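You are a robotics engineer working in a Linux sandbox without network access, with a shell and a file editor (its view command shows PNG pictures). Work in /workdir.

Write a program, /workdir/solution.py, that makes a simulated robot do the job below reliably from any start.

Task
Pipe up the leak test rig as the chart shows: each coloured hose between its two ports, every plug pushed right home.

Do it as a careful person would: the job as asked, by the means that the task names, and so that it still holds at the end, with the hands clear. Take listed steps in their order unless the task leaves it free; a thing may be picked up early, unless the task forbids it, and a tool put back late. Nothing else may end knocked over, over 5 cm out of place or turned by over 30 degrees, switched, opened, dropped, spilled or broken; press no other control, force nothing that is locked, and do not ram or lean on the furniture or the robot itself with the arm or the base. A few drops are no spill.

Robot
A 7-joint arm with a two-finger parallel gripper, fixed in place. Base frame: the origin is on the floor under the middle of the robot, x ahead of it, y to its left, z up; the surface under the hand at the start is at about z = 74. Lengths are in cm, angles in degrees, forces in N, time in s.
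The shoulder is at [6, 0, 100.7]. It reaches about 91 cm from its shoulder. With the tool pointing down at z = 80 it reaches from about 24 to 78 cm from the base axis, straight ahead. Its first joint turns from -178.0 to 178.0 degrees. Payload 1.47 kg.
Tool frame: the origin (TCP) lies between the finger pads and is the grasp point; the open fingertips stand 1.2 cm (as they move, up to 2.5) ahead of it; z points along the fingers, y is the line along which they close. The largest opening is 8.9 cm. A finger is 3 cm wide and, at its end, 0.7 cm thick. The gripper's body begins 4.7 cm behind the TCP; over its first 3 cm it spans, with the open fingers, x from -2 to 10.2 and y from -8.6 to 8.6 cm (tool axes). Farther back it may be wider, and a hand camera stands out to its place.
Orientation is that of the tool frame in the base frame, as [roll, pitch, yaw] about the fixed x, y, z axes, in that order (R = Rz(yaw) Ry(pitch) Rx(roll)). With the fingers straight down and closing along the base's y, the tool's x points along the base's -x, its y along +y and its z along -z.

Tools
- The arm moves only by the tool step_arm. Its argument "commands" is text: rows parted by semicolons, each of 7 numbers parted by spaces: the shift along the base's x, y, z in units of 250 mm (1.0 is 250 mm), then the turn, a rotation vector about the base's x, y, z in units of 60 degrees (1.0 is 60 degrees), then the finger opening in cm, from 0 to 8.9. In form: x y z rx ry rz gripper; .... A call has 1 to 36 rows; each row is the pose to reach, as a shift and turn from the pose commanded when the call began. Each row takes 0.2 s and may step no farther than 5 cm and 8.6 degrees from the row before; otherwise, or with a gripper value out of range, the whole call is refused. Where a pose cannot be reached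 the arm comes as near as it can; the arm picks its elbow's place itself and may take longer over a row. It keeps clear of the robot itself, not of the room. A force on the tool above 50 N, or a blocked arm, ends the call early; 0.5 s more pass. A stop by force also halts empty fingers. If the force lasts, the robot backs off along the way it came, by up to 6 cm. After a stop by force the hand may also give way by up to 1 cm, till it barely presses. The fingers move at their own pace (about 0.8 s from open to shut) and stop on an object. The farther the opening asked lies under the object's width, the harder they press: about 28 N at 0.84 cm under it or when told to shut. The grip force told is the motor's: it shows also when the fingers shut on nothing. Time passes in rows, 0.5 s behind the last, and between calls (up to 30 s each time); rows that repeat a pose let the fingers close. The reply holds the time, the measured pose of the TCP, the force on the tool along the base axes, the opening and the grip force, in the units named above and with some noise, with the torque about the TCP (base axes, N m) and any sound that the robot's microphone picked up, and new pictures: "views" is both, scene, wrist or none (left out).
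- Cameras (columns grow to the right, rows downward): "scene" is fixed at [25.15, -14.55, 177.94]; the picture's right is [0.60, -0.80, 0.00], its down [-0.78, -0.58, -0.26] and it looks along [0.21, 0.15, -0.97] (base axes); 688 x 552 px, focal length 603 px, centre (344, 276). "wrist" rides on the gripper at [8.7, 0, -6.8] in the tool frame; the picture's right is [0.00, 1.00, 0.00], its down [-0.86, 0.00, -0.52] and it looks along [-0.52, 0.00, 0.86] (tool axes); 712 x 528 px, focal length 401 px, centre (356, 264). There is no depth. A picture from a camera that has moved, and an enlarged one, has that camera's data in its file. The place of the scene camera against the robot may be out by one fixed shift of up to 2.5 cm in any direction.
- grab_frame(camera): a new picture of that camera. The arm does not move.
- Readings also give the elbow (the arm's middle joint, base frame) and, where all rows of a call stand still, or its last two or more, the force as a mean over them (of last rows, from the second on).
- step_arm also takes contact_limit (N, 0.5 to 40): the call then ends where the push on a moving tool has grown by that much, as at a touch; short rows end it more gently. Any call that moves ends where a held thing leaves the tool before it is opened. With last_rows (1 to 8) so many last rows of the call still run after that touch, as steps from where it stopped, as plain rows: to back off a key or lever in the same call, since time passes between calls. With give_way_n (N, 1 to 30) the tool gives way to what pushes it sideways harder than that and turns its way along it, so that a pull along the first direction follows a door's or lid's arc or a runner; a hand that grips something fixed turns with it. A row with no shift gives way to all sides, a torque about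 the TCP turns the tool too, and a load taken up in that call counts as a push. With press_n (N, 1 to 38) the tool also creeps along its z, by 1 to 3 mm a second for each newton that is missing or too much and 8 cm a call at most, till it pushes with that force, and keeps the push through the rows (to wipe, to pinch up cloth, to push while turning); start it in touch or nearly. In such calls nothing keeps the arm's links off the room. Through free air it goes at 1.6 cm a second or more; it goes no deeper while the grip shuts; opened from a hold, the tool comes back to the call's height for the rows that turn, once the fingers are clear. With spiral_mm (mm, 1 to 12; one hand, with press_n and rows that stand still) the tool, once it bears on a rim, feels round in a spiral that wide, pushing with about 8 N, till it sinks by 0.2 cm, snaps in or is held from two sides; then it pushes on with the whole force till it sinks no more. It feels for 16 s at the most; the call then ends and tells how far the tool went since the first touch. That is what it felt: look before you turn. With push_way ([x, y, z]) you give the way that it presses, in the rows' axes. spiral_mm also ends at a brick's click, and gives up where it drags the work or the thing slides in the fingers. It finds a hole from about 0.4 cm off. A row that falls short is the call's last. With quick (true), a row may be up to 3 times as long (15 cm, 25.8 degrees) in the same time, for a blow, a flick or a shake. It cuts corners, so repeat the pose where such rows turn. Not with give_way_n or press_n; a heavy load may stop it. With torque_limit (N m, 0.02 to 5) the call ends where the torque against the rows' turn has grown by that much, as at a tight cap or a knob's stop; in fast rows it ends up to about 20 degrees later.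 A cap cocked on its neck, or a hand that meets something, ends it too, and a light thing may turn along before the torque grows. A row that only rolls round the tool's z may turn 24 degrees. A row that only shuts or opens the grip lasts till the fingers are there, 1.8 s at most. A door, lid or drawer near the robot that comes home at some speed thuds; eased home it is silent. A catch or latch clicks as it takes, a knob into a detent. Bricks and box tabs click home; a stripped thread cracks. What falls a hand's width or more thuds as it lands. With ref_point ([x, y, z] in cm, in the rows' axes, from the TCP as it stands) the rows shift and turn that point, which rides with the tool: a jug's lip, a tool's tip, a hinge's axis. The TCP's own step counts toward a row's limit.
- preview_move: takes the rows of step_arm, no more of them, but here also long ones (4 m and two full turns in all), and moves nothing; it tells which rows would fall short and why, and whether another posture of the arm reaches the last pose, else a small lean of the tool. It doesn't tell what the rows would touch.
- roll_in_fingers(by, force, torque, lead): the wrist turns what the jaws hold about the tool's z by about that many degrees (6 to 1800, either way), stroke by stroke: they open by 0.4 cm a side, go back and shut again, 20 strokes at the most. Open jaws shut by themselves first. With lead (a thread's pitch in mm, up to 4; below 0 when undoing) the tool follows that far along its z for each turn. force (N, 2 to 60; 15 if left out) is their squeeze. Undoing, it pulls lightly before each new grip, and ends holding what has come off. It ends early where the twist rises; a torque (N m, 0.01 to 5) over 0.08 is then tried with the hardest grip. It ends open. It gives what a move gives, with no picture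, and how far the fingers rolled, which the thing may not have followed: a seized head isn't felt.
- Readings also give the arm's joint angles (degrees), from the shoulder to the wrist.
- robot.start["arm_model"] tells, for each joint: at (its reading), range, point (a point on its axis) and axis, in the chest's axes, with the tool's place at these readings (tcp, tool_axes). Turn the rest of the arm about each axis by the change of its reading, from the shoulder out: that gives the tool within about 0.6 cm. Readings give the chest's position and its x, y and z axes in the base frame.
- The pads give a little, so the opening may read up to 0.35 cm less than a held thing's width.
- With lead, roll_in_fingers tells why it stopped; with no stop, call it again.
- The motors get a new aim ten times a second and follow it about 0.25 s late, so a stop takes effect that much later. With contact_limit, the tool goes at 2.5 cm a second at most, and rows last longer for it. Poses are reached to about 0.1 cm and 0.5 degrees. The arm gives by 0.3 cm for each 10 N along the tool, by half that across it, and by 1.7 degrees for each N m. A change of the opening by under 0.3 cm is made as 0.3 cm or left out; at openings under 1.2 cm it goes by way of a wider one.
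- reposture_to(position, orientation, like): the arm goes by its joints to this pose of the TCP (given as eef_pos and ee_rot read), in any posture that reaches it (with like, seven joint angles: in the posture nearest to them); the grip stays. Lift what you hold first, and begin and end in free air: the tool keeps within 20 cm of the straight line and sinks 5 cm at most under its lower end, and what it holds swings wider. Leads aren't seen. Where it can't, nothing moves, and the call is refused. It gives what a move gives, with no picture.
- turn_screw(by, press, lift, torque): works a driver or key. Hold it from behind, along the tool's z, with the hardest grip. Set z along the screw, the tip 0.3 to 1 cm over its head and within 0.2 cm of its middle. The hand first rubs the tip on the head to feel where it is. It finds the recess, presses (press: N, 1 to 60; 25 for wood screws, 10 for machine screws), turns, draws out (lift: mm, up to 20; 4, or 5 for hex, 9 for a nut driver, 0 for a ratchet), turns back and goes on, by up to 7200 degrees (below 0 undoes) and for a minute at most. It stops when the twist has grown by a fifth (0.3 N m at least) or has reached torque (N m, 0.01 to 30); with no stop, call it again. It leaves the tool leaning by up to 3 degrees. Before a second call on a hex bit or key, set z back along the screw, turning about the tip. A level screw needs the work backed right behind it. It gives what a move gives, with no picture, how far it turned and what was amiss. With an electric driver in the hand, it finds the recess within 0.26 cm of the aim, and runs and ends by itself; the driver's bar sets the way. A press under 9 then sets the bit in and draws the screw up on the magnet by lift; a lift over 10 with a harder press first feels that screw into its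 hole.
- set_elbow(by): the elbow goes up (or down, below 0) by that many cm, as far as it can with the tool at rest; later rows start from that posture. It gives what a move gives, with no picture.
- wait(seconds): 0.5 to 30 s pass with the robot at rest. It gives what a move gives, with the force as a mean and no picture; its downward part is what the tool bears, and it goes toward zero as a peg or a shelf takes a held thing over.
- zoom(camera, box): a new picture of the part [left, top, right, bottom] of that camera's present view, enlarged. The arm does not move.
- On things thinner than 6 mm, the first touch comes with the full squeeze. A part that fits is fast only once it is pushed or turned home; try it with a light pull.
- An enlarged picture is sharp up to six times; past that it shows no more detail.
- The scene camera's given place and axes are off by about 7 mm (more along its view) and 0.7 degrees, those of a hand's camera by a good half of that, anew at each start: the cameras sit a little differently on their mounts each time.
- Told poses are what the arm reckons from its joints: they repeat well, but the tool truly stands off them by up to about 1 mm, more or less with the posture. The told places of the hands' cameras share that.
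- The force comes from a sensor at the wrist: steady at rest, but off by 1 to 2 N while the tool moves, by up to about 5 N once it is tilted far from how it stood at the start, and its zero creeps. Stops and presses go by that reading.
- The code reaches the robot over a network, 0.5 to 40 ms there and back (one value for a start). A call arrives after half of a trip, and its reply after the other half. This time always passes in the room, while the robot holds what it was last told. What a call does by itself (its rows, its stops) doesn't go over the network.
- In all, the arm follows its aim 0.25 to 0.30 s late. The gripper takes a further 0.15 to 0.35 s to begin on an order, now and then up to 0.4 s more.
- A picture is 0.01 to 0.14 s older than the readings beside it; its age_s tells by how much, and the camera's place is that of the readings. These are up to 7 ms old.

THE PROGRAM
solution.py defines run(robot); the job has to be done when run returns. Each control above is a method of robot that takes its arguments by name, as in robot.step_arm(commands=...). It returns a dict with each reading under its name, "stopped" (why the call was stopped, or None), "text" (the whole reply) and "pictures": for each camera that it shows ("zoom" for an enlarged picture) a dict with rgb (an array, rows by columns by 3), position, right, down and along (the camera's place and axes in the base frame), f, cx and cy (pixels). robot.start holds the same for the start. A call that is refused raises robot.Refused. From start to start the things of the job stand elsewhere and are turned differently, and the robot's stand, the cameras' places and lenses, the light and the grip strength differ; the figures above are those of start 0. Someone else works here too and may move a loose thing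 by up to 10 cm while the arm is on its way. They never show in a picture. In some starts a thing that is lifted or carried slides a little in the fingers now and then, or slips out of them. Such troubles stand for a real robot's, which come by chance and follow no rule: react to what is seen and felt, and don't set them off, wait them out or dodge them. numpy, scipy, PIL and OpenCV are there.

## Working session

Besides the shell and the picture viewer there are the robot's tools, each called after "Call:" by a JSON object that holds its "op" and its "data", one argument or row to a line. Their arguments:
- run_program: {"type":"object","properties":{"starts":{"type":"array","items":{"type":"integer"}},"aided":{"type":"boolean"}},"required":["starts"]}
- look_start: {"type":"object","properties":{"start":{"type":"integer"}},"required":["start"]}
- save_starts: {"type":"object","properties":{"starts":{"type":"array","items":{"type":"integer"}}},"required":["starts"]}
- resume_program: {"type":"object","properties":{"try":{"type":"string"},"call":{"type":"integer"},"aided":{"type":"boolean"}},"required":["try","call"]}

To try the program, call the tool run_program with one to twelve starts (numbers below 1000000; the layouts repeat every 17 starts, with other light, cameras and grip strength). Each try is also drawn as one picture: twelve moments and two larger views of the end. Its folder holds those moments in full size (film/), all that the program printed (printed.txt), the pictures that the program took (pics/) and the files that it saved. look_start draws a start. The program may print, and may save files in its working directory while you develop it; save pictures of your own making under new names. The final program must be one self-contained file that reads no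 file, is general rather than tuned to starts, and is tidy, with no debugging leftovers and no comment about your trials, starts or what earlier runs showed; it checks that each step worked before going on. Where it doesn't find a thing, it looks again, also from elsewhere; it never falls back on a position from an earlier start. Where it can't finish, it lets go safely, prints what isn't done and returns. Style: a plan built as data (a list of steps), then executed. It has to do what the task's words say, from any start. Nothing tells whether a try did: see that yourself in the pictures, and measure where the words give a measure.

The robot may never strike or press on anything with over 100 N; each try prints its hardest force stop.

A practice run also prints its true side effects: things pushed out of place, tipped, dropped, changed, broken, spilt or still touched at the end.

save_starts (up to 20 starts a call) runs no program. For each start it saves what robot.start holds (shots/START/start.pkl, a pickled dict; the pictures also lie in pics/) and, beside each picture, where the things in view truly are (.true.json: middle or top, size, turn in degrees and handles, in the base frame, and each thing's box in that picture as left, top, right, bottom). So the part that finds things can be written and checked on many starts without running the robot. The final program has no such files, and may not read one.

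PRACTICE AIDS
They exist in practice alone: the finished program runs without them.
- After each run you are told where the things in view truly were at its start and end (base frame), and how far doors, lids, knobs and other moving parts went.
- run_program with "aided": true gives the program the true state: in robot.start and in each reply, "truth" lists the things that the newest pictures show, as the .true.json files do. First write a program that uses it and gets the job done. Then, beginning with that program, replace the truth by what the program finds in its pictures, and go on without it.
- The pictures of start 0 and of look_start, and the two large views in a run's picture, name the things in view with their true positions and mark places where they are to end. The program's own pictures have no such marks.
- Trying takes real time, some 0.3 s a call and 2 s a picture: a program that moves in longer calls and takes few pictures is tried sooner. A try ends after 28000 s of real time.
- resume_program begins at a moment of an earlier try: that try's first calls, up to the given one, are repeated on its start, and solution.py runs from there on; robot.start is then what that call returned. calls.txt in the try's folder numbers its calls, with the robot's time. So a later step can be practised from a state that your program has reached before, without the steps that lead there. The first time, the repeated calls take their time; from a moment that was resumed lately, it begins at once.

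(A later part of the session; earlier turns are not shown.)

```bash
cd /workdir; cat src/e_job.py
```

```text
STEEP_ANGLES, SHALLOW_ANGLES = (75, 90, 60, 105, 120), (30, 36, 42)
HOIST = 41.0
GRIP = np.array([-0.9, 0.0, 1.8])
SEARCH_SPOTS = [(0, -20), (-30, -16), (28, -16), (-10, -5), (10, -5), (-44, -12), (42, -10), (-28, 4), (28, 4), (0, 8)]


class Job:
    def __init__(self, robot):
        self.arm = Arm(robot)
        self.kin = self.arm.kin
        self.rig = self.room = None
        self.held, self.width = None, 0.0
        self.failed = []
        self.hints = {colour: [] for colour in COLOURS}
        self.misses, self.landings = Counter(), Counter()
        self.proud = {}
        self.surveyed = self.inspected = False

    # Getting about

    def travel(self, p, R):
        """With an empty hand to a pose in free air, over the top where the direct way is not clear."""
        start, goal = self.arm.q, self.kin.posture(p, R, self.arm.q)
        if goal is None:
            raise Trouble("out of reach")
        balls = np.vstack([HAND, finger_balls(self.arm.jaws)])

        def clearance(q):
            return self.room.clearance(*self.kin.forward(q)[:2], balls, arches=True)

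        def least_clearance(route):
            return min(clearance(a + t * (b - a)) for a, b in zip([start] + route, route) for t in np.linspace(0, 1, 14))

        lift = np.eye(7)[1]
        routes = ([[goal]] + [[(start + goal) / 2 - k * lift, goal] for k in (12, 25)]
                  + [[start - k * lift, goal - k * lift, goal] for k in (15, 30, 45)])
        enough = min(2.5, clearance(start) - 0.3, clearance(goal) - 0.3)
        route = next((r for r in routes if least_clearance(r) > enough), None) or max(routes, key=least_clearance)
        for q in route[:-1]:
            self.arm.swing(q)
        self.arm.swing(goal, (p, R))
        if np.linalg.norm(self.arm.p - p) > 1.0:
            raise Trouble("the arm was stopped on its way")

    def is_usable(self, pose):
        p, R = pose
        beside_column = p[2] < self.rig.table + 20 and np.linalg.norm(p[:2]) < 38
        return not beside_column and self.room.is_free(p, R) and self.kin.posture(p, R) is not None

    def view_from(self, pose):
        try:
            self.travel(*pose)
        except Trouble:
            return None
        return self.arm.picture()

    def look(self, target, side, tilt, distance):
        """A picture of `target` from about this side and tilt, or None."""
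        for turn, more, farther in sorted(itertools.product((0, -25, 25), (0, 12, 24), (0, 7)), key=lambda o: np.abs(o).sum()):
            pose = viewpoint(target, side + turn, tilt + more, distance + farther)
            picture = self.is_usable(pose) and self.view_from(pose)
            if picture:
                return picture
        return None

    def look_twice(self, target, axis, shift=0):
        """Two pictures of `target` from places set across `axis`; `shift` picks other places."""
        bearing, present = azimuth(target - self.kin.shoulder), azimuth(self.arm.R[:, 1]) + 90
        options = [(1.5 * abs(heading(bearing + turn) @ axis) + abs(wrap(present - bearing) - turn) / 150
                    + (tilts[0] > 10) + (distance - 28) / 8, bearing + turn, tilts, distance)
                   for turn in range(-120, 121, 30) for tilts in ((10, 52), (33, 70)) for distance in (28, 36, 44)]
        usable = ([viewpoint(target, side, tilt, distance) for tilt in tilts] for _, side, tilts, distance in sorted(options))
        usable = list(itertools.islice((poses for poses in usable if all(map(self.is_usable, poses))), shift + 3))
        for poses in (usable[shift:] + usable[:shift])[:3]:
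            pictures = [self.view_from(pose) for pose in sorted(poses, key=lambda pose: turn_between(self.arm.R, pose[1]))]
            if all(pictures):
                return pictures
        return []

    # Finding things

    def find_rig(self):
        rig = match_rig(Picture(self.arm.robot.start["pictures"]["wrist"]))
        for tilt, bearing in itertools.product((46, 15), (30, 0, 60, -30, 90, -60)):
            if rig is None:
                pose = viewpoint(self.kin.shoulder * [1, 1, 0] + 58 * heading(bearing) + NOMINAL_TABLE * UP, bearing, tilt, 50)
                q = self.kin.posture(*pose)
                if q is not None:
                    self.arm.swing(q, pose)
                    rig = match_rig(self.arm.picture())
        if rig is None:
            raise Trouble("the rig was not found")
        self.rig, self.room = rig, Room(rig)

    def survey(self):
        """Measures the rig and the camera, and notes where the hoses lie."""
        self.find_rig()
        back = self.rig.right + 90
        views = [((-4, -5, 4.5), 80, 0, 30), ((-5, -6, 4.5), 60, 55, 25), ((0, -5, 4.5), 0, 55, 32),
                 ((5, -6, 4.5), -60, 55, 25), ((4, -5, 4.5), -80, 0, 30)]
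        pictures = [self.look(self.rig.world(spot), back + side, tilt, distance) for spot, side, tilt, distance in views]
        self.rig, self.arm.mount = calibrate(self.rig, [p for p in pictures if p])
        self.room = Room(self.rig)
        for u, side in ((28, -25), (-32, 25)):
            picture = self.look(self.rig.world((u, -13, 0)), back + side, 45, 42)
            for colour in COLOURS if picture else ():
                self.hints[colour] += find_plugs([picture], colour, self.room)
        self.surveyed = True

    def locate(self, colour, anchor, shift):
        """The loose plugs of a hose, and the pictures that show them."""
        hints = sorted(self.hints[colour], key=lambda p: -p.score)
        queue = [(np.mean([q.middle for q in hints if np.linalg.norm(q.middle - p.middle) < 10], axis=0), p.axis) for p in hints[:1]]
        spots = SEARCH_SPOTS if anchor is None else [(PORTS[anchor][0] + u, -16) for u in (10, -8)]
        spots = [self.rig.world((u, v, 1)) for u, v in spots]
        spots.sort(key=lambda spot: np.linalg.norm(spot - hints[0].middle) if hints else 0)
        queue += [(spot, np.zeros(3)) for spot in spots]
        followed = []
        for _ in range(len(SEARCH_SPOTS) + 5):
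            if not queue:
                break
            target, axis = queue.pop(0)
            pictures = self.look_twice(target, axis, shift)
            plugs = find_plugs(pictures, colour, self.room) if pictures else []
            if anchor is not None:
                plugs = [p for p in plugs if np.linalg.norm(p.middle - self.rig.port(anchor)) < HOSE_LENGTH]
            if plugs and plugs[0].score > 0.72:
                self.hints[colour] = plugs
                return plugs, pictures
            for lead in plugs + [plug for p in pictures for plug in find_plugs([p], colour, self.room)]:
                if len(followed) < 4 and all(np.linalg.norm(lead.middle - other) > 5 for other in followed):
                    followed.append(lead.middle)
                    queue.insert(0, (lead.middle, lead.axis))
                    break
        raise Trouble(f"no loose {colour} plug was found")

    # Holding a plug

    def hover(self, grasp):
        """Brings the open fingers to just above a grasp."""
        spot = grasp.p + 6 * grasp.way
        above = [p for p in spot + np.outer((4, 8, 12, 16), UP) if self.kin.posture(p, grasp.R) is not None]
        if not above:
            raise Trouble("out of reach")
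        self.travel(next((p for p in above if self.room.is_free(p, grasp.R, 1.0)), above[-1]), grasp.R)
        self.arm.set_jaws(grasp.opening)
        self.arm.move((spot, grasp.R), settle=1)

    def grip(self, grasp):
        arm, plug = self.arm, grasp.plug
        arm.move((grasp.p + 2.0 * grasp.way, grasp.R))
        arm.move((grasp.p, grasp.R), step=0.5, settle=1, contact_limit=6)
        if np.linalg.norm(arm.p - grasp.p) > 0.5:
            raise Trouble("something is under the fingers")
        flat = np.array([1.0, 0.0, 1.0])
        self.held = Plug(plug.colour, (plug.middle - arm.p) @ arm.R * flat, plug.axis @ arm.R * flat)
        arm.set_jaws(0.0)
        self.width = arm.opening
        if not (1.3 < self.width < 1.75 if grasp.angle < 50 else self.width > 0.3):
            raise Trouble("the fingers did not shut on the plug alone")

    def pick(self, grasp, pictures):
        """Takes a loose plug, after a last look from just above it."""
        self.hover(grasp)
        near = self.arm.picture()
        plug = fit_plug(grasp.plug, pictures + [near], np.array([1, 1, 1, 2, 2, 2.0]), reaches=(0.4, 0.25))
        plug = fit_plug(plug, [near], np.array([3, 3, 60, 3, 3, 100.0]), reaches=(0.3, 0.16))
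        if plug.score < 0.6:
            raise Trouble("the plug is no longer where it was seen")
        self.grip(grasp.renewed(plug))
        self.hints[plug.colour] = [other for other in self.hints[plug.colour] if other is not grasp.plug]
        sag = Rotation.from_euler("y", 2, degrees=True)
        self.held = Plug(plug.colour, self.held.middle - 0.1 * np.cross([0, 1, 0], self.held.axis), sag.apply(self.held.axis))
        self.arm.move((self.arm.p + 8 * grasp.way, self.arm.R), step=2.5)
        self.check_hold()

    def unplug(self, colour, port):
        """Draws a plug out of its port."""
        arm = self.arm
        plug = Plug(colour, self.rig.port(port) + (FACE + self.proud.get(port, 0.0)) * UP, -UP, 1.0)
        grasp = Grasp(plug, SHALLOW_ANGLES[0], -self.lean_for(port, SHALLOW_ANGLES[0]))
        self.hover(grasp)
        self.grip(grasp)
        self.room.filled.remove(port)
        self.proud.pop(port, None)
        arm.move((arm.p + 3 * UP, arm.R), step=0.4)
        arm.heard = ""
        self.check_hold()

    def holds(self):
        return self.arm.jaws == 0 and self.arm.opening > max(0.2, min(self.width, 1.5) - 0.3)

    def check_hold(self):
        if not self.holds():
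            plug = self.held_plug()
            self.hints[plug.colour] = [Plug(plug.colour, plug.middle * [1, 1, 0] + (self.rig.table + 1) * UP, plug.axis, 1.0)]
            raise Trouble("the plug slipped out")

    def held_angle(self):
        return np.degrees(np.arctan2(self.held.axis[0], self.held.axis[2]))

    def measure_hold(self):
        """Updates how the plug sits between the fingers."""
        seen = fit_held(self.arm.close_up([206, 200, 506, 500]), self.held, self.arm.p, self.arm.R)
        if seen.score > 2.8:
            self.held = seen

    def level_pose(self, middle, side):
        """The tool pose that holds the plug level at `middle`, its tip towards `side`."""
        R = hand_frame(side, 90 - self.held_angle())
        return middle - R @ self.held.middle, R

    def upright_pose(self, tip, side):
        """The tool pose that holds the plug's tip down at `tip`, the hand leaning towards `side`."""
        R = hand_frame(side, -self.held_angle())
        R = Rotation.from_rotvec(np.cross(R @ self.held.axis, -UP)).as_matrix() @ R
        return tip - R @ self.held.at(TIP), R

    def reachable(self, p, R):
        """This pose, drawn in towards the robot's comfortable range as far as needed."""
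        for share in np.linspace(0, 1, 11):
            wrist = p - 24.7 * R[:, 2] - self.kin.shoulder
            nearer = p + share * (40 * unit(wrist * [1, 1, 0]) - wrist * [1, 1, 0])
            if self.kin.posture(nearer, R) is not None:
                return nearer, R
        raise Trouble("out of reach")

    def carry(self, *poses, **pace):
        self.arm.glide(GRIP, *[self.reachable(*pose) for pose in poses], **pace)
        self.check_hold()
        if self.arm.reading["stopped"]:
            raise Trouble("the hand was stopped while carrying")

    def held_plug(self):
        return Plug(self.held.colour, self.arm.p + self.arm.R @ self.held.middle, self.arm.R @ self.held.axis, 1.0)

    def lay_by(self, plug, anchor):
        """The handiest clear place where the plug would lie fit for a shallow grasp."""
        rig = self.rig
        u, v, _ = rig.local(plug.middle)
        others = np.array([rig.local(p.at(s))[:2] for colour, seen in self.hints.items()
                           for p in seen for s in (0, -1 if colour == plug.colour else -5)] + [(99, 99)])

        def effort(option):
            a, b, turn = option
            crowding = np.maximum(6 - np.linalg.norm(others - (a, b), axis=1), 0).sum()
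            winding = abs(wrap(azimuth(rig.world((a, b, 0)) - self.kin.shoulder) - rig.right - turn) - self.arm.q[6])
            if anchor is None:
                return np.hypot(a - u, b - v) + 0.15 * winding + 3 * crowding
            outward = np.subtract((a, b), PORTS[anchor][:2])
            return (0.3 * np.hypot(a - u, b - v) + 0.08 * winding + 3 * crowding
                    + abs(np.linalg.norm(outward) - 15) + 0.15 * abs(wrap(turn - azimuth(outward))))

        for a, b, turn in sorted(itertools.product(range(-42, 43, 3), (-14, -17, -20, -23), range(-180, 180, 15)), key=effort):
            place = Plug(plug.colour, rig.world((a, b, BODY_RADIUS)), heading(rig.right + turn), 1.0)
            grasps = [Grasp(place, angle, 0, skew) for angle, skew in ((30, 0), (36, -15), (36, 15))]
            if (self.room.floor_under(place.middle, 3.0) == rig.table and all(g.is_clear(self.room) for g in grasps)
                    and all(g.is_in_reach(self.kin) for g in grasps)
                    and self.kin.posture(*self.level_pose(place.middle, rig.right + turn)) is not None):
                return place
        raise Trouble("there is no place to lay the plug")

    def put_down(self, anchor):
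        """Draws the held plug to a place where it can be taken with a shallow grasp, and leaves it there."""
        arm, plug = self.arm, self.held_plug()
        place = self.lay_by(plug, anchor)
        side, before = azimuth(place.axis), place.at(-4)
        height = 3.5 + max(self.room.floor_under(plug.middle + t * (before - plug.middle), 4.0) for t in np.linspace(0, 1, 9))
        rise = max(height - plug.middle[2], 0.0) * UP
        self.carry((arm.p + rise, arm.R), self.level_pose(before * [1, 1, 0] + height * UP, side),
                   self.level_pose(place.middle + 0.9 * UP, side), step=2.5)
        arm.move((arm.p - 0.8 * UP, arm.R), step=0.4, contact_limit=4)
        self.hints[plug.colour] = [place]
        self.let_go(UP)

    def let_go(self, way):
        arm = self.arm
        arm.set_jaws(2.8)
        self.held = None
        clear = arm.p + 5 * way
        height = max(self.rig.table + (25 if self.room.gaps(clear, arches=True) < 6 and self.room.filled else 14) - clear[2], 5)
        if not arm.move((arm.p + 2.5 * way, arm.R), step=0.5, contact_limit=15):
            arm.set_jaws(1.9)
        arm.move((clear, arm.R), self.reachable(clear + height * UP, arm.R), step=3.0)
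        arm.set_jaws(8.9)

    def fetch(self, colour, anchor):
        """Ends with a loose plug of this hose held in a shallow grasp."""
        misses = self.misses[colour]
        self.misses[colour] += 1
        for moves in range(3):
            plugs, pictures = self.locate(colour, anchor, misses % 3)
            if anchor is not None and all(self.room.is_amid_rig(plug.middle) for plug in plugs):
                self.misses[colour] += 1
                raise Trouble("the plug lies amid the rig")
            others = plugs + [p for c in COLOURS if c != colour and self.hints[c] for p in find_plugs(pictures, c, self.room)]
            wanted = leading(plugs) if moves + misses < 2 else plugs
            for choice, angles in ((wanted, SHALLOW_ANGLES), (wanted, STEEP_ANGLES), (plugs, STEEP_ANGLES)):
                grasp = best_grasp(choice, others, pictures, self.room, self.kin, angles, self.failed)
                if grasp is not None:
                    break
            else:
                raise Trouble("the plug cannot be reached")
            self.failed.append(grasp)
            self.pick(grasp, pictures)
            self.failed.pop()
            if angles is SHALLOW_ANGLES:
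                self.misses[colour] = 0
                return
            self.put_down(anchor)
        raise Trouble("the plug does not lie fit for a grasp")

    # Plugging in

    def lean_for(self, port, angle):
        """The side towards which the hand leans at this port: in reach, and with the camera clear of hoses."""
        plug = Plug("", self.rig.port(port) + FACE * UP, -UP)

        def awkwardness(turn):
            grasp = Grasp(plug, angle, -self.rig.right - turn)
            q = self.kin.posture(grasp.p, grasp.R)
            if q is None or abs(q[6]) > 165:
                return np.inf
            squeeze = max(0, 1.5 - self.room.clearance(grasp.p, grasp.R))
            return abs(turn + 5) / 40 + 3 * squeeze + 1.5 * self.room.crowding(port, turn)

        return self.rig.right + min((0, -20, -40, -60, 20, -80, 180, -160, -140), key=awkwardness)

    def lay_free_end(self, colour, port):
        """Lifts a whole hose and lowers it so that its free end comes to lie in front of the rig."""
        arm, rig = self.arm, self.rig
        a, b, c = rig.local(arm.p)
        farther = 2.5 * (self.landings[colour] % 3)
        u, v = PORTS[port][0] + 2 + farther, -15 - farther
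        self.landings[colour] += 1
        first = (a, b, HOIST) if self.room.is_amid_rig(arm.p, 4.0) else (a, b + 4, 30)
        self.carry((rig.world(first), arm.R), (rig.world((0.9 * a, -16, HOIST)), arm.R),
                   self.upright_pose(rig.world((u, v, HOIST - 5)), rig.right), ease=5)
        self.hints[colour] = [Plug(colour, rig.world((u + 4, v - 2, 1)), heading(rig.right), 1.0)]
        self.carry(self.upright_pose(rig.world((u, v, 15)), rig.right), step=2.5)

    def bring(self, port, anchor):
        """Carries the held plug to just above its port, round the hose's other end so as not to wind it."""
        rig, side = self.rig, self.lean_for(port, self.held_angle())
        u, v, w = PORTS[port]
        path = [((u, v, w + 4), side)]
        if anchor is not None:
            a, b, _ = PORTS[anchor]
            facing = azimuth(self.arm.p - self.kin.shoulder) - self.arm.q[6] - rig.right
            self.carry((rig.world((a + 3 * heading(facing)[0], min(b, v) - 6, 21)), self.arm.R))
            path = [((a, b, 20) + 6 * heading(turn), rig.right + turn) for turn in (210, 150, 90) if turn < facing - 10]
            path += [(((a + u) / 2 + 2, (b + v) / 2 + (2 if path else -2), 20), side), ((u + 2, v, 17), side), ((u, v, w + 4), side)]
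        self.carry(*[self.upright_pose(rig.world(spot), turn) for spot, turn in path], step=2.5)
        return side

    def press(self, weight, force, aim=None, R=None):
        """One short step towards pushing down with `force`; sideways the grip gives way, or else follows `aim`."""
        arm, pinch = self.arm, self.held.at(PINCH)
        push, here = arm.force - weight, arm.p + arm.R @ pinch
        down = np.clip(0.05 * (force - push[2]), -0.5, 0.3)
        sideways = 0.045 * push if aim is None else 0.03 * push + 0.8 * (aim - here)
        shift = np.r_[np.clip(sideways[:2], -0.3, 0.3), -down]
        if push[2] > 3:
            shift -= 0.25 * down * unit(arm.p * [1, 1, 0])
        R = arm.R if R is None else R
        arm.send([(here + shift - R @ pinch, R)])
        if arm.reading["stopped"]:
            raise Trouble("the hand was stopped at the port")
        return (arm.force - weight)[2]

    def unload(self, weight):
        for _ in range(4):
            if self.press(weight, -3.0) < 4:
                break

    def enter(self, mouth, weight):
        """Sets the plug's stem into the bore; returns how far sideways the hand had to go for it."""
        arm, start = self.arm, self.arm.p
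        for _ in range(8):
            if self.press(weight, 10.0) > 4.5 or start[2] - arm.p[2] > 1.7:
                break
        if start[2] - arm.p[2] < 0.72:
            arm.send([(arm.p, arm.R)] * 3, press_n=9, spiral_mm=5, push_way=[0, 0, -1])
        if not 0.6 < start[2] - arm.p[2] < 1.7 and "snap" not in arm.heard:
            raise Trouble("the plug does not find the bore")
        return (arm.p - start) * [1, 1, 0]

    def rock_home(self, mouth, side, weight, offset):
        """Pushes firmly and rocks the plug in a widening spiral till it stands straight enough to snap in."""
        arm, pivot, level = self.arm, mouth - 0.5 * UP, hand_frame(side, -self.held_angle())
        offset = np.clip(offset @ heading(side), -0.5, 0.5) * heading(side)
        axes = np.array([heading(side - 90), heading(side + 180)])
        middle = np.degrees(np.cross(offset, UP) / 4.7)

        def rock(tilt, force):
            turn = Rotation.from_rotvec(middle + np.dot(tilt, axes), degrees=True).as_matrix()
            self.press(weight, force, pivot + turn @ (offset + 2.9 * UP), turn @ level)

        top = arm.p[2]
        for i, radius in enumerate(1.5 * np.sqrt(np.r_[[0] * 7, 1:28])):
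            tilt = radius * np.array([1.15 * np.cos(2.3 * radius - 3.5), 0.85 * np.sin(2.3 * radius - 3.5)])
            rock(tilt, 20.0 if i < 22 else 22.0)
            if "snap" in arm.heard:
                for wiggle in ((0, 0), (1.5, 0), (0, 1.5), (-1.5, 0), (0, -1.5)):
                    rock(0.6 * tilt + wiggle, 20.0)
                return
            if arm.p[2] < top - 1.5:
                break
        raise Trouble("the plug did not snap in")

    def push_home(self, port, side):
        arm, mouth = self.arm, self.rig.port(port)
        self.measure_hold()
        arm.move(self.upright_pose(mouth + 0.4 * UP, side), step=1.2, settle=2)
        weight = np.array(arm.reading.get("mean force", arm.force), float)
        arm.heard = arm.heard.replace("snap", "")
        try:
            self.rock_home(mouth, side, weight, self.enter(mouth, weight))
        finally:
            self.unload(weight)
        self.room.filled.add(port)
        self.let_go(unit(heading(side) + 0.8 * UP))

    # The steps of the plan

    def connect(self, colour, port, other):
        """Puts a plug of this hose into `port`; a free end that cannot be had is first laid out anew."""
        anchor = other if other in self.room.filled else None
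        self.inspected = False
        try:
            if port in self.proud:
                self.unplug(colour, port)
            elif anchor is not None and self.misses[colour] >= 2:
                self.misses[colour] = 0
                self.unplug(colour, anchor)
                port, anchor = min(port, anchor, key=lambda name: PORTS[name][1]), None
            else:
                self.fetch(colour, anchor)
            if anchor is None:
                self.lay_free_end(colour, port)
            self.push_home(port, self.bring(port, anchor))
            if anchor is not None:
                self.hints[colour] = []
        except Trouble:
            self.recover(anchor)
            raise
        finally:
            if "pop" in self.arm.heard:
                self.check_ports()

    def recover(self, anchor):
        """Empties the hand after a setback."""
        try:
            if self.held is not None and self.holds() and not self.room.is_at_plug(self.held_plug().middle):
                self.arm.move((self.arm.p + 6 * UP, self.arm.R), step=1.5)
                self.put_down(anchor)
        finally:
            if self.arm.jaws < 8:
                self.let_go(UP)

    def check_ports(self):
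        """Looks whether the plugs that were put in are still there, and right home."""
        self.arm.heard = ""
        views = [((-6, -5, 6), 35), ((0, -5, 6), 0), ((6, -5, 6), -35)]
        pictures = [self.look(self.rig.world(spot), self.rig.right + 90 + side, 55, 28) for spot, side in views]
        for colour, *ports in CHART:
            for port in self.room.filled.intersection(ports):
                lift = standing_lift([p for p in pictures if p], colour, self.rig.port(port))
                if lift is None:
                    self.room.filled.remove(port)
                elif lift > 0.45:
                    self.proud[port] = lift

    def inspect(self):
        self.check_ports()
        self.inspected = True

    def stand_clear(self):
        if self.rig is not None:
            self.travel(*self.reachable(self.rig.world((0, -18, 36)), hand_frame(self.rig.right + 90)))

    def is_done(self, name, *arguments):
        if name == "connect":
            return arguments[1] in self.room.filled and arguments[1] not in self.proud
        return self.surveyed if name == "survey" else self.inspected


PLAN = ([("survey",)]
        + [("connect", colour, *ports) for colour, front, back in CHART for ports in ((front, back), (back, front))]
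        + [("inspect",)])
TRIES, TIME_LIMIT = 7, 3000.0


def run(robot):
    """Takes the first step of the plan that is not done, again and again, till none is left."""
    job, tries = Job(robot), Counter()
    while job.arm.reading["clock"] < TIME_LIMIT:
        steps = PLAN if job.surveyed else PLAN[:1]
        step = next((s for s in steps if tries[s] < TRIES and not job.is_done(*s)), None)
        if step is None:
            break
        tries[step] += 1
        try:
            getattr(job, step[0])(*step[1:])
        except Trouble as trouble:
            print(f"{' '.join(step[:3])}: {trouble}")
    try:
        job.stand_clear()
    except Trouble as trouble:
        print(f"stand clear: {trouble}")
    left = [" ".join(step[:3]) for step in PLAN if not (job.surveyed and job.is_done(*step))]
    print("Not done: " + "; ".join(left) if left else "All five hoses are piped up.")
```

```bash
cd /workdir; cat src/b_rig.py src/c_plug.py; cat spy.py; cat my/dev_solution.py; cat load.py ed.py tr.sh
```

```text
def brass_rings(picture):
    """Pixel centres of brass patches with a bore in the middle."""
    r, g, b = cv2.split(picture.image)
    brass = (r - b > np.clip(0.24 * r, 18, 40)) & (g - b > 0.11 * r) & (r > 0.93 * g) & (r - g < 0.4 * r)
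    outlines, nesting = cv2.findContours(brass.astype(np.uint8), cv2.RETR_CCOMP, cv2.CHAIN_APPROX_NONE)
    centres = []
    for outline, (_, _, child, parent) in zip(outlines, [] if nesting is None else nesting[0]):
        area = cv2.contourArea(outline)
        if parent >= 0 or child < 0 or area < 30 or area < 0.88 * cv2.contourArea(cv2.convexHull(outline)):
            continue
        m = cv2.moments(outline)
        centre = np.array([m["m10"], m["m01"]]) / m["m00"]
        level = picture.on_level(outline[:, 0].astype(float), NOMINAL_TABLE + 4.5)
        if 1.1 < cv2.contourArea(level[:, :2].astype(np.float32)) < 3.6 and picture.shows(level, 2).all():
            centres.append(centre)
    return np.array(centres).reshape(-1, 2)


class Rig:
    """The rig's frame: origin on the table under port B, `right` the azimuth of its u axis."""

    def __init__(self, origin, right):
        self.origin, self.right = np.array(origin, float), float(right)
        self.table = self.origin[2]
        self.axes = np.column_stack([heading(right), heading(right + 90), UP])

    def world(self, local):
        return self.origin + np.asarray(local, float) @ self.axes.T

    def local(self, world):
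        return (world - self.origin) @ self.axes

    def port(self, name):
        return self.world(PORTS[name])


def match_rig(picture):
    """The rig whose port pattern best explains the brass rings in the picture, or None."""
    seen = picture.on_level(brass_rings(picture), NOMINAL_TABLE + 4.5)[:, :2] @ [1, 1j]
    model = np.array([u + 1j * v for u, v, _ in PORTS.values()])
    best, best_score = None, 0.0
    for a, b in itertools.combinations(seen, 2):
        for i, j in itertools.permutations(range(len(model)), 2):
            span = model[j] - model[i]
            if abs(span) < 8 or abs(abs(b - a) / abs(span) - 1) > 0.06:
                continue
            spin = (b - a) / span
            gaps = np.abs((a + (model - model[i]) * spin)[:, None] - seen).min(axis=1)
            hits = gaps < 0.6
            score = hits.sum() - gaps[hits].mean()
            if hits.sum() >= 6 and hits[:5].any() and hits[5:].sum() >= 2 and score > best_score:
                origin = a - model[i] * spin
                best, best_score = Rig([origin.real, origin.imag, NOMINAL_TABLE], np.angle(spin, deg=True)), score
    return best


def calibrate(rig, pictures):
    """Fits the rig's place and the camera's mounting to the ports in several pictures."""
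    model = np.array(list(PORTS.values()))
    sightings = []
    for picture in pictures:
        picture.set_mount(np.zeros(6))
        rings = brass_rings(picture)
        gaps = np.linalg.norm(picture.on_level(rings, rig.table + 4.5)[:, None, :2] - rig.world(model)[:, :2], axis=2)
        near = gaps.min(axis=1) < 2.0
        if near.sum() >= 3:
            sightings.append((picture, model[gaps.argmin(axis=1)[near]], rings[near]))
    if len(sightings) < 3:
        raise Trouble("too few ports seen")

    def misfit(x):
        trial, errors = Rig(x[6:9], x[9]), []
        for picture, ports, rings in sightings:
            picture.set_mount(x[:6])
            points = trial.world(ports)
            depth = (points - picture.position) @ picture.axes[:, 2:]
            errors.append(((picture.project(points) - rings) * depth / picture.f).ravel() / 0.06)
        return np.concatenate(errors + [x[:3] / 0.4, x[3:6] / 0.008])

    fit = least_squares(misfit, np.r_[np.zeros(6), rig.origin, rig.right], loss="soft_l1", x_scale="jac")
    if np.median(np.abs(fit.fun)) > 2:
        raise Trouble("the ports do not fit the rig's pattern")
    for picture in pictures:
        picture.set_mount(fit.x[:6])
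    return Rig(fit.x[6:9], fit.x[9]), fit.x[:6]


class Plug:
    def __init__(self, colour, middle, axis, score=0.0):
        self.colour, self.middle, self.axis, self.score = colour, np.array(middle, float), unit(axis), score

    def at(self, along):
        return self.middle + along * self.axis


def probes(alongs, acrosses, body, brass):
    """Points beside a plug's axis, with the weight of its own colour and of brass there."""
    n = len(alongs) * len(acrosses)
    return [(s, t, body / n, brass / n) for s in alongs for t in acrosses]


LIKENESS = np.array(
    probes([-1.3, -0.8, -0.3, 0.2, 0.6], [-0.52, 0, 0.52], 0.56, 0) + probes([-2.0, -2.8, -3.4], [0], 0.16, 0)
    + probes([-1.1, -0.3, 0.5], [-1.05, 1.05], -0.3, 0) + probes([-2.5, -3.1], [-0.75, 0.75], -0.16, 0)
    + probes([1.5, 1.8, 2.1], [0], 0, 0.28) + probes([1.55, 2.0], [-0.62, 0.62], -0.2, -0.1)
    + probes([2.9, 3.3], [0], -0.06, -0.14))


def likeness(picture, colour, middles, axes):
    """How much the picture looks like a plug at each of these poses, up to 1."""
    across = np.cross(axes, middles - picture.position)
    across /= np.linalg.norm(across, axis=-1, keepdims=True) + 1e-9
    points = middles[..., None, :] + LIKENESS[:, :1] * axes[..., None, :] + LIKENESS[:, 1:2] * across[..., None, :]
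    pixels = picture.project(points)
    return (sample(picture.share(colour), pixels) @ LIKENESS[:, 2]
            + sample(picture.share("brass"), pixels) @ LIKENESS[:, 3])


def thick_spots(picture, colour, z):
    """Pixels amid patches of this colour that are about as wide as a plug."""
    mask = cv2.morphologyEx((picture.share(colour) > 0.5).astype(np.uint8), cv2.MORPH_CLOSE, np.ones((3, 3)))
    radius = cv2.GaussianBlur(cv2.distanceTransform(mask, cv2.DIST_L2, 5), (0, 0), 1.2)
    rows, columns = np.nonzero((radius > 2) & (radius >= cv2.dilate(radius, np.ones((5, 5))) - 0.3))
    pixels = np.column_stack([columns, rows]).astype(float)
    scale = picture.f / ((picture.on_level(pixels, z) - picture.position) @ picture.axes[:, 2])
    size = radius[rows, columns] / scale
    near_brass = cv2.distanceTransform((picture.share("brass") < 0.5).astype(np.uint8), cv2.DIST_L2, 3)
    good = (size > 0.4) & (size < 1.5) & (near_brass[rows, columns] / scale < 3.5)
    spots = []
    for i in sorted(np.flatnonzero(good), key=lambda i: abs(size[i] - 0.75)):
        if len(spots) < 40 and all(np.linalg.norm(pixels[i] - other) > 0.6 * scale[i] for other in spots):
            spots.append(pixels[i])
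    return spots


def outline(picture, middle, axis):
    """Points on a plug's outline as the camera sees it, their outward normals, and which are brass."""
    sight = unit(middle - picture.position)
    across = unit(np.cross(axis, sight))
    ahead = unit(axis - (axis @ sight) * sight)
    depth = np.cross(axis, across)
    rows = []
    for side in (-across, across):
        rows += [(s * axis + BODY_RADIUS * side, side, False) for s in np.linspace(SHOULDER + 0.2, FACE - 0.3, 6)]
        rows += [(-1.7 * axis + 0.62 * side, unit(side - 0.65 * ahead), False), (-2.2 * axis + 0.455 * side, side, False)]
        rim = [FACE * axis + 0.5 * side + k * 0.41 * depth for k in (-1, 1)]
        rows += [(max(rim, key=lambda p: unit(middle + p - picture.position) @ ahead), ahead, False)] * 2
        rows += [(s * axis + STEM_RADIUS * side, side, True) for s in (1.35, 1.6)]
    for normal in (ahead, unit(ahead + 0.7 * across), unit(ahead - 0.7 * across)):
        rows.append(((TIP - STEM_RADIUS) * axis + STEM_RADIUS * normal, normal, True))
    points, normals, brass = map(np.array, zip(*rows))
    return middle + points, normals, brass


def find_edges(picture, plug, reach):
    """Near each outline point, the pixel where the plug's colour ends; and its normal and weight."""
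    points, normals, brass = outline(picture, plug.middle, plug.axis)
    offsets = np.linspace(-reach, reach, 25)
    pixels = picture.project(points[:, None] + offsets[:, None] * normals[:, None])
    profile = np.where(brass[:, None], sample(picture.contrast("brass"), pixels, 5.0),
                       sample(picture.contrast(plug.colour), pixels, 5.0))
    drop = -ndimage.gaussian_filter1d(profile, 1.2, axis=1, order=1, mode="nearest")
    drop = np.maximum(drop * np.exp(-0.5 * (offsets / reach) ** 2), 0)
    peak = np.where(drop > 0.6 * drop.max(axis=1, keepdims=True), drop, 0) + 1e-9
    shift = peak @ offsets / peak.sum(axis=1)
    edges = picture.project(points + shift[:, None] * normals)
    way = pixels[:, -1] - pixels[:, 0]
    way /= np.linalg.norm(way, axis=1, keepdims=True) + 1e-9
    fall = profile[:, :8].max(axis=1) - profile[:, -8:].min(axis=1)
    return edges, way, ramp(fall, 0.4, 2.0) * picture.shows(points, 4)


def fit_plug(guess, pictures, stiffness, frame=np.eye(3), reaches=(0.4, 0.25, 0.16)):
    """Fits a plug's outline to the pictures; `stiffness` holds its middle and axis to the guess along `frame`."""
    def moved(x):
        return Plug(guess.colour, guess.middle + frame @ x[:3], guess.axis + frame @ x[3:])

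    def misfit(x, found):
        trial, errors = moved(x), [x * stiffness, [10 * guess.axis @ frame @ x[3:]]]
        for picture, (edges, way, weight) in zip(pictures, found):
            points = outline(picture, trial.middle, trial.axis)[0]
            scale = picture.f / np.linalg.norm(trial.middle - picture.position)
            gap = np.sum((picture.project(points) - edges) * way, axis=1) / (0.5 + 0.012 * scale)
            errors.append(weight * np.sign(gap) * np.sqrt(2 * np.log1p(gap ** 2 / 2)))
        return np.concatenate(errors)

    x = np.zeros(6)
    for reach in reaches:
        found = [find_edges(picture, moved(x), reach) for picture in pictures]
        x = least_squares(misfit, x, args=(found,), max_nfev=8, x_scale=0.1).x
    plug = moved(x)
    plug.score = float(np.mean([likeness(p, plug.colour, plug.middle, plug.axis) for p in pictures]))
    return plug


def fit_held(picture, held, p, R):
    """How a plug sits between the pads of a hand at (p, R): it may have slid along them and yawed."""
    ahead, pinch = unit(held.axis * [1, 0, 1]), held.at(PINCH) * [1, 0, 1]
    guess = Plug(held.colour, p + R @ pinch, R @ ahead)
    best, best_support = None, -1.0
    for yaw in np.radians(np.arange(-18, 18.1, 1.0)):
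        axis = guess.axis * np.cos(yaw) + R[:, 1] * np.sin(yaw)
        points, normals, brass = outline(picture, guess.middle - PINCH * axis, axis)
        slides = np.arange(-0.9, 1.2, 0.06)
        points = points + slides[:, None, None] * axis
        inner, outer = picture.project(points - 0.06 * normals), picture.project(points + 0.06 * normals)
        step = np.linalg.norm([sample(layer, inner) - sample(layer, outer) for layer in np.sqrt(cv2.split(picture.image))], axis=0)
        drop = np.where(brass, *(sample(picture.contrast(c), inner) - sample(picture.contrast(c), outer)
                                 for c in ("brass", held.colour)))
        weights = np.where(brass, 2.0, 1.0) * (1 + np.abs(normals @ axis))
        support = (np.minimum(step, 2.5) + np.clip(drop, -1, 2)) @ weights / weights.sum() - 0.25 * slides ** 2 - 1.5 * yaw ** 2
        if support.max() > best_support:
            best_support, slide = support.max(), slides[support.argmax()]
            best = Plug(held.colour, pinch + (slide - PINCH) * axis @ R, axis @ R, best_support)
    return best


def standing_lift(pictures, colour, mouth):
    """How far above its seat a plug of this colour stands in a port, or None where there is none."""
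    lifts, supports = np.arange(-0.4, 1.7, 0.1), []
    for picture in pictures:
        if picture.shows(mouth + np.outer((0, 5), UP), 8).all():
            points, normals, brass = outline(picture, mouth + FACE * UP, -UP)
            points, normals = points[~brass] + lifts[:, None, None] * UP, normals[~brass]
            inner, outer = (sample(picture.share(colour), picture.project(points + k * normals)) for k in (-0.18, 0.18))
            supports.append((inner - outer) @ (0.3 + np.abs(normals[:, 2])) / (0.3 + np.abs(normals[:, 2])).sum())
    if not supports:
        return 0.0
    support = np.mean(supports, axis=0)
    return None if support.max() < 0.2 else float(lifts[support.argmax()])


AXES = np.array([np.cos(np.radians(dip)) * heading(side) - np.sin(np.radians(dip)) * UP
                 for dip, gap in ((0, 12), (22, 15), (-22, 20), (45, 20), (68, 36), (88, 360))
                 for side in range(0, 360, gap)])


def find_plugs(pictures, colour, room, least=0.62):
    """Loose plugs of this colour, likeliest first; one picture finds only those that lie flat on the table."""
    table, stereo = room.rig.table, len(pictures) > 1
    heights = np.array([0.75, 1.3, 2.0, 2.8, 3.6, 4.4, 5.2, 6.1, 7.0, 8.0, 9.2, 0.0, -1.0, -2.2, -3.5, -5.0])
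    heights, axes = (heights, AXES) if stereo else (heights[:1], AXES[AXES[:, 2] == 0])
    guesses = []
    for picture in pictures:
        for pixel in thick_spots(picture, colour, table + 1.5):
            spots = np.array([picture.on_level(pixel, table + h) for h in heights])
            votes = sum(sample(other.share(colour), other.project(spots)) > 0.5 for other in pictures)
            spots = spots[(votes >= 1 + stereo) & room.may_hold_plug(spots)]
            if not len(spots):
                continue
            middles = spots[:, None, None] + np.array([-0.1, 0.35, 0.8])[:, None, None] * axes
            scores = np.mean([likeness(other, colour, middles, np.broadcast_to(axes, middles.shape))
                              for other in pictures], axis=0)
            scores -= 0.04 * np.abs(axes[:, 2]) + 0.01 * np.abs(spots[:, None, None, 2] - table - 0.75)
            best = np.unravel_index(scores.argmax(), scores.shape)
            guesses.append(Plug(colour, middles[best], axes[best[2]], scores[best]))
    stiffness = np.array([1, 1, 1, 2, 2, 2] if stereo else [1, 1, 50, 2, 2, 100], float)
    fits = []
    for guess in sorted(guesses, key=lambda g: -g.score):
        if guess.score > least - 0.15 and len(fits) < 6 and all(np.linalg.norm(guess.at(-0.3) - p.at(-0.3)) > 1.3 for p in fits):
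            fits.append(fit_plug(guess, pictures, stiffness))

    def merit(plug):
        gap = min(end[2] - room.floor_under(end) for end in (plug.at(TIP), plug.at(SHOULDER)))
        return plug.score - 0.06 * np.clip(gap - 1.2, 0, 4)

    def overlap(a, b):
        return any(np.linalg.norm(np.cross(b.at(-0.3) - p.position, unit(a.at(-0.3) - p.position))) < 1.0 for p in pictures)

    plugs = []
    for plug in sorted(fits, key=merit, reverse=True):
        if plug.score > least and room.may_hold_plug(plug.middle) and not any(overlap(plug, other) for other in plugs):
            plugs.append(plug)
    return [plug for plug in plugs[:2] if plug.score > plugs[0].score - 0.2]
"""dev harness: logs every call and the job's steps, with the truth where there is one"""
import time,pickle,numpy as np,traceback,cv2
class Watchdog(BaseException): pass
SKIP=('stopped','text','clock','eef_pos','ee_rot','wrist_force','moment','opening','grip_force','joint angles','elbow','chest position','chest axes','pictures','truth',"joints allow a turn about the tool's z of",'mean force')
class Spy:
    def __init__(s,robot,calls,secs):
        s._r=robot; s._n=calls; s._t0=time.time(); s._t=s._t0+secs; s.start=robot.start; s.Refused=robot.Refused
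        s.f=open('trace.txt','w'); s.k=0; s.truth={}; s.log=[]; s.tag=''; s.last=robot.start
    def note(s,*a): print(*a,file=s.f,flush=True)
    def __getattr__(s,k):
        f=getattr(s._r,k)
        def g(**kw):
            s._n-=1
            if s._n<0 or time.time()>s._t: raise Watchdog('watchdog')
            try: r=f(**kw)
            except s.Refused as e:
                s.note('   REFUSED',k,str(e)[:200]); raise
            s.k+=1
            if r.get('pictures'):
                if r.get('truth'):
                    for n in {t['name'] for t in r['truth']}: s.truth[n]=[t for t in r['truth'] if t['name']==n]
                for key,pic in r['pictures'].items():
                    d=dict(pic); d['rgb']=cv2.imencode('.png',d['rgb'])[1]
                    d.update(tag=f"{s.k} {s.tag}",cam=kw.get('camera'),key=key,truth=r.get('truth'),eef=s.last['eef_pos'],rot=s.last['ee_rot'],opening=s.last['opening']); s.log.append(d)
                s.note(f'   {s.k} pic#{len(s.log)-1}',k,kw.get('camera'))
            else:
                s.last=r
                opt={a:b for a,b in kw.items() if a not in('commands','position','orientation','like')}
                s.note(f'   {s.k}',k[:6],kw.get('commands','').count(';')+1,opt or '',r['clock'],r['eef_pos'],np.round(r['ee_rot']).astype(int).tolist(),'F',r['wrist_force'],'op',r['opening'],'q',np.round(r['joint angles']).astype(int).tolist(),r['stopped'] or '',{a:b for a,b in r.items() if a not in SKIP} or '')
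                if 'press_n' in kw: s.note('      TEXT',r['text'].replace('\n',' | ')[-420:])
            return r
        return g
def fmt(v,n=2): return '['+' '.join(f'{x:.{n}f}' for x in v)+']'
def go(S,robot,calls=700,secs=1500,scene=True,plan=None,setup=None):
    spy=Spy(robot,calls,secs); J=S.Job; state={}
    def terr(job,plug):
        tt=spy.truth.get(plug.colour+' hose plug') or []
        if not tt: return ''
        t=min(tt,key=lambda t:np.linalg.norm(t['centre']-plug.middle))
        return f"err{fmt(plug.middle-t['centre'])} yaw{S.wrap(S.azimuth(plug.axis)-t['yaw']+90):.0f} tilt{np.degrees(np.arccos(abs(plug.axis[2]))):.0f}/{t['tilt']}"
    def desc(job,p): return f"{p.colour} {fmt(job.rig.local(p.middle),1)} az{S.wrap(S.azimuth(p.axis)-job.rig.right):.0f} dip{-np.degrees(np.arcsin(p.axis[2])):.0f} s{p.score:.2f} {terr(job,p)}"
    def shot(job,point,k=2.2):
        if not scene: return
        c=robot.start['pictures']['scene']; d=np.asarray(point)-c['position']; z=d@c['along']
        u,v=c['cx']+c['f']*(d@c['right'])/z,c['cy']+c['f']*(d@c['down'])/z; h,w=c['rgb'].shape[:2]
        k=max(1,z/c['f']*w/(110/k)); a,b=w/2/k,h/2/k; u=np.clip(u,a,w-a); v=np.clip(v,b,h-b)
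        spy.zoom(camera='scene',box=[int(u-a),int(v-b),int(u+a),int(v+b)])
    def wrap(name,before=None,after=None):
        if not hasattr(J,name): return
        f=getattr(J,name)
        def g(job,*a,**kw):
            state['job']=job; old=spy.tag; spy.tag=name
            spy.note('>',name,*[x for x in a if isinstance(x,(str,int,float,type(None)))],before(job,*a) if before else '')
            try: r=f(job,*a,**kw)
            except S.Trouble as e:
                spy.note('!',name,e)
                if name in('pick','push_home','bring','put_down','lay_free_end','unplug','locate'): spy.tag='FAIL '+name; shot(job,job.arm.p,3)
                raise
            finally: spy.tag=old
            if after: spy.tag='/'+name; spy.note('<',name,after(job,r,*a) or ''); spy.tag=old
            return r
        setattr(J,name,g)
    def world_held(job): return S.Plug(job.held.colour,job.arm.p+job.arm.R@job.held.middle,job.arm.R@job.held.axis,job.held.score)
    def held(job): return f"held {fmt(job.held.middle)} ang{job.held_angle():.1f} y{job.held.axis[1]:.3f} s{job.held.score:.2f}"
    def after_survey(job,r):
        pickle.dump((job.rig.origin,job.rig.right,job.arm.mount),open('rig.pkl','wb'))
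        return f"{fmt(job.rig.origin)} {job.rig.right:.1f} mount{fmt(job.arm.mount[:3])}{fmt(np.degrees(job.arm.mount[3:]))}\n"+'\n'.join('    '+desc(job,p) for c in job.hints.values() for p in c)
    wrap('survey',None,after_survey); wrap('connect',None,lambda job,r,*a: shot(job,job.rig.world((0,-10,3)),1.6))
    wrap('locate',None,lambda job,r,*a:' | '.join(desc(job,p) for p in r[0]))
    wrap('pick',lambda job,g,*a:f"angle{g.angle} roll{g.roll} skew{g.skew} op{g.opening} sh{g.shift} cost{g.cost:.1f} {fmt(job.rig.local(g.plug.middle),1)}",lambda job,r,*a:held(job))
    wrap('measure_hold',lambda job,*a:state.update(prior=world_held(job)) or held(job),lambda job,r,*a:held(job)+' '+terr(job,world_held(job))+' prior '+terr(job,state['prior']))
    wrap('bring',None,lambda job,r,*a:(shot(job,job.arm.p,2.2),f'lean {S.wrap(r-job.rig.right):.0f}')[1])
    for n in('push_home','put_down','recover','let_go','lay_free_end','inspect','stand_clear','unplug','check_ports','fetch'): wrap(n)
    wrap('enter',lambda job,*a:state.update(z=job.arm.p[2],k=spy.k) or '',lambda job,r,*a:f"sunk {state['z']-job.arm.p[2]:.2f} off{fmt(r@job.rig.axes)} n{spy.k-state['k']}")
    wrap('rock_home',lambda job,*a:state.update(k=spy.k) or '',lambda job,r,*a:f"sunk {state['z']-job.arm.p[2]:.2f} n{spy.k-state['k']-5}")
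    sl=S.standing_lift
    def lift(pics,colour,mouth):
        r=sl(pics,colour,mouth); tt=spy.truth.get(colour+' hose plug') or []
        t=min(tt,key=lambda t:np.linalg.norm(t['centre']-mouth),default=None)
        spy.note('  lift',colour,r if r is None else round(r,2),t and (fmt(t['centre']-mouth-[0,0,.9]),t['tilt'])); return r
    S.standing_lift=lift
    if plan: S.PLAN=plan(S.PLAN)
    if setup: setup(S,spy)
    try: S.run(spy)
    except Watchdog: print('WATCHDOG')
    except Exception: print(traceback.format_exc()[-900:])
    pickle.dump(spy.log,open('log.pkl','wb'))
    job=state.get('job')
    print('filled',job and job.room and len(job.room.filled),job and job.proud,'clock',spy.last['clock'],'calls',spy.k,'real',round(time.time()-spy._t0))
import sys
sys.path.insert(0,'/workdir')
from load import load; S=load()
import spy
def run(robot): spy.go(S,robot,calls=1200,secs=2100)
import glob,sys,types
def load():
    m=types.ModuleType('sol'); sys.modules['sol']=m
    exec(compile(''.join(open(f).read() for f in sorted(glob.glob('/workdir/src/*.py'))),'sol','exec'),m.__dict__); return m
class Ed:
    def __init__(s,f): s.f='/workdir/'+f; s.t=open(s.f).read()
    def sub(s,a,b):
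        assert s.t.count(a)>=1,a
        s.t=s.t.replace(a,b,1); return s
    def between(s,a,b,new):
        i=s.t.index(a); j=s.t.index(b,i) if b else len(s.t)
        s.t=s.t[:i]+new+s.t[j:]; return s
    def save(s): open(s.f,'w').write(s.t)
#!/bin/bash
# short view of a trace
grep -v '^   [0-9]' $1/trace.txt | grep -v '^> \(locate\|lay_free\|let_go\|push_home\|recover\|measure\|bring\|survey\|enter\|rock\|fetch\|stand\|inspect\)\|^    [a-z]\|^< connect\|^< pick\|^< bring lean 0\|^! \(connect\|push_home\)\|TEXT' | sed -e 's/ prior err.*//' -e 's/^< measure_hold held//' -e 's/^< locate//' -e 's/^> pick/  pick/' -e 's/ err\[[^]]*\] yaw[-0-9]* tilt[0-9]*\/[0-9]* |/ |/' -e '/ az/s/ err\[.*//' -e 's/ yaw[-0-9]* tilt[0-9]*\// T/' -e 's/angle/a/;s/ roll/ r/;s/ skew/ k/;s/ op3.0//;s/ sh0.0//;/pick a/s/ \[.*//' -e 's/^< enter sunk/  enter/;s/^< rock_home sunk/  rock/;s/^< bring//' -e 's/^> connect \([a-z]*\) \([A-Z]*\) .*/\n\2:/' | tr '\n' '~' | sed -e 's/~~/\n/g' -e 's/~ */; /g' | cut -c1-${2:-900}; echo
```

```bash
cd /workdir; cat sheet.py t10.py t11.py; ls runs | tail -8; ls runs/$(ls runs | tail -1)
```

```text
import sys,pickle,cv2,numpy as np
def read(d):
    L=pickle.load(open(d+'/log.pkl','rb'))
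    for x in L:
        if x['rgb'].ndim<3: x['rgb']=cv2.imdecode(x['rgb'],1)
    return L
def sheet(ims,out,cols=4,w=500):
    T=[]
    for im,tag in ims:
        h=int(w*0.78); s=min(w/im.shape[1],h/im.shape[0]); x=cv2.resize(im,None,fx=s,fy=s,interpolation=cv2.INTER_AREA)
        t=np.zeros((h,w,3),np.uint8); t[:x.shape[0],:x.shape[1]]=x[:h,:w]; cv2.putText(t,str(tag),(5,20),0,0.6,(0,255,255),2); T.append(t)
    while len(T)%cols: T.append(np.zeros_like(T[0]))
    cv2.imwrite(out,np.vstack([np.hstack(T[i:i+cols]) for i in range(0,len(T),cols)]))
if __name__=='__main__':
    L=read(sys.argv[1]); a=sys.argv[2] if len(sys.argv)>2 else 'all'
    idx=range(len(L)) if a=='all' else [i for i,x in enumerate(L) if x.get('cam')=='scene'] if a=='scene' else [i for i,x in enumerate(L) if a[1:] in x['tag']] if a[0]=='=' else eval(a)
    cols=int(sys.argv[3]) if len(sys.argv)>3 else 4; w=int(sys.argv[4]) if len(sys.argv)>4 else 450
    sheet([(L[i]['rgb'][...,::-1].copy(),f"#{i} {L[i]['tag']}") for i in idx],'my/sheet.png',cols,w)
import sys,pickle,numpy as np,cv2,sheet
from load import load; S=load()
def groups(run):
    L=sheet.read(run); o,r,m=pickle.load(open(run+'/rig.pkl','rb')); rig=S.Rig(o,r); G=[]; last=-9
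    for i,x in enumerate(L):
        if 'check_ports' in x['tag']:
            if i-last>1 or len(G[-1])==3: G.append([])
            G[-1].append((S.Picture(x,m),x)); last=i
    return rig,G
if __name__=='__main__':
    rig,G=groups(sys.argv[1]); ims=[]
    for pic,x in G[int(sys.argv[2])]:
        im=cv2.resize(x['rgb'][...,::-1],None,fx=2,fy=2,interpolation=cv2.INTER_CUBIC)
        for name in S.PORTS:
            pts,n,b=S.outline(pic,rig.port(name)+S.FACE*S.UP,-S.UP)
            for q in pic.project(pts[~b]): cv2.circle(im,tuple(np.round(2*q+.5).astype(int)),1,(255,0,255),-1)
        ims.append(im[250:800,100:1324])
    cv2.imwrite('my/sheet.png',np.vstack(ims))
import sys,pickle,numpy as np,cv2,sheet,glob,itertools,time
from load import load; S=load()
ims=[]
for run in sys.argv[1:]:
    try: L=sheet.read(run); o,r,m=pickle.load(open(run+'/rig.pkl','rb'))
    except Exception as x: print(run,x); continue
    rig=S.Rig(o,r); X=[x for x in L if 'survey' in x['tag']][-2:]; pics=[S.Picture(x,m) for x in X]; t=time.time()
    C={(a,b):S.cover(pics,a,b,rig) for a,b in itertools.permutations(S.COLOURS,2)}
    print(run,{f'{a}>{b}':round(float(c),2) for (a,b),c in C.items() if c>0},round(time.time()-t,1))
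    ims+=[(x['rgb'][40:400,130:590,::-1].copy(),run[5:]) for x in X[::-1]]
sheet.sheet(ims,'my/sheet.png',4,460)
014_start8
015_start13
016_start13
017_start13
018_start0
018_start10
018_start13
018_start8
calls.txt
film
film.png
log.pkl
pics
printed.txt
rig.pkl
solution.py
trace.txt
```

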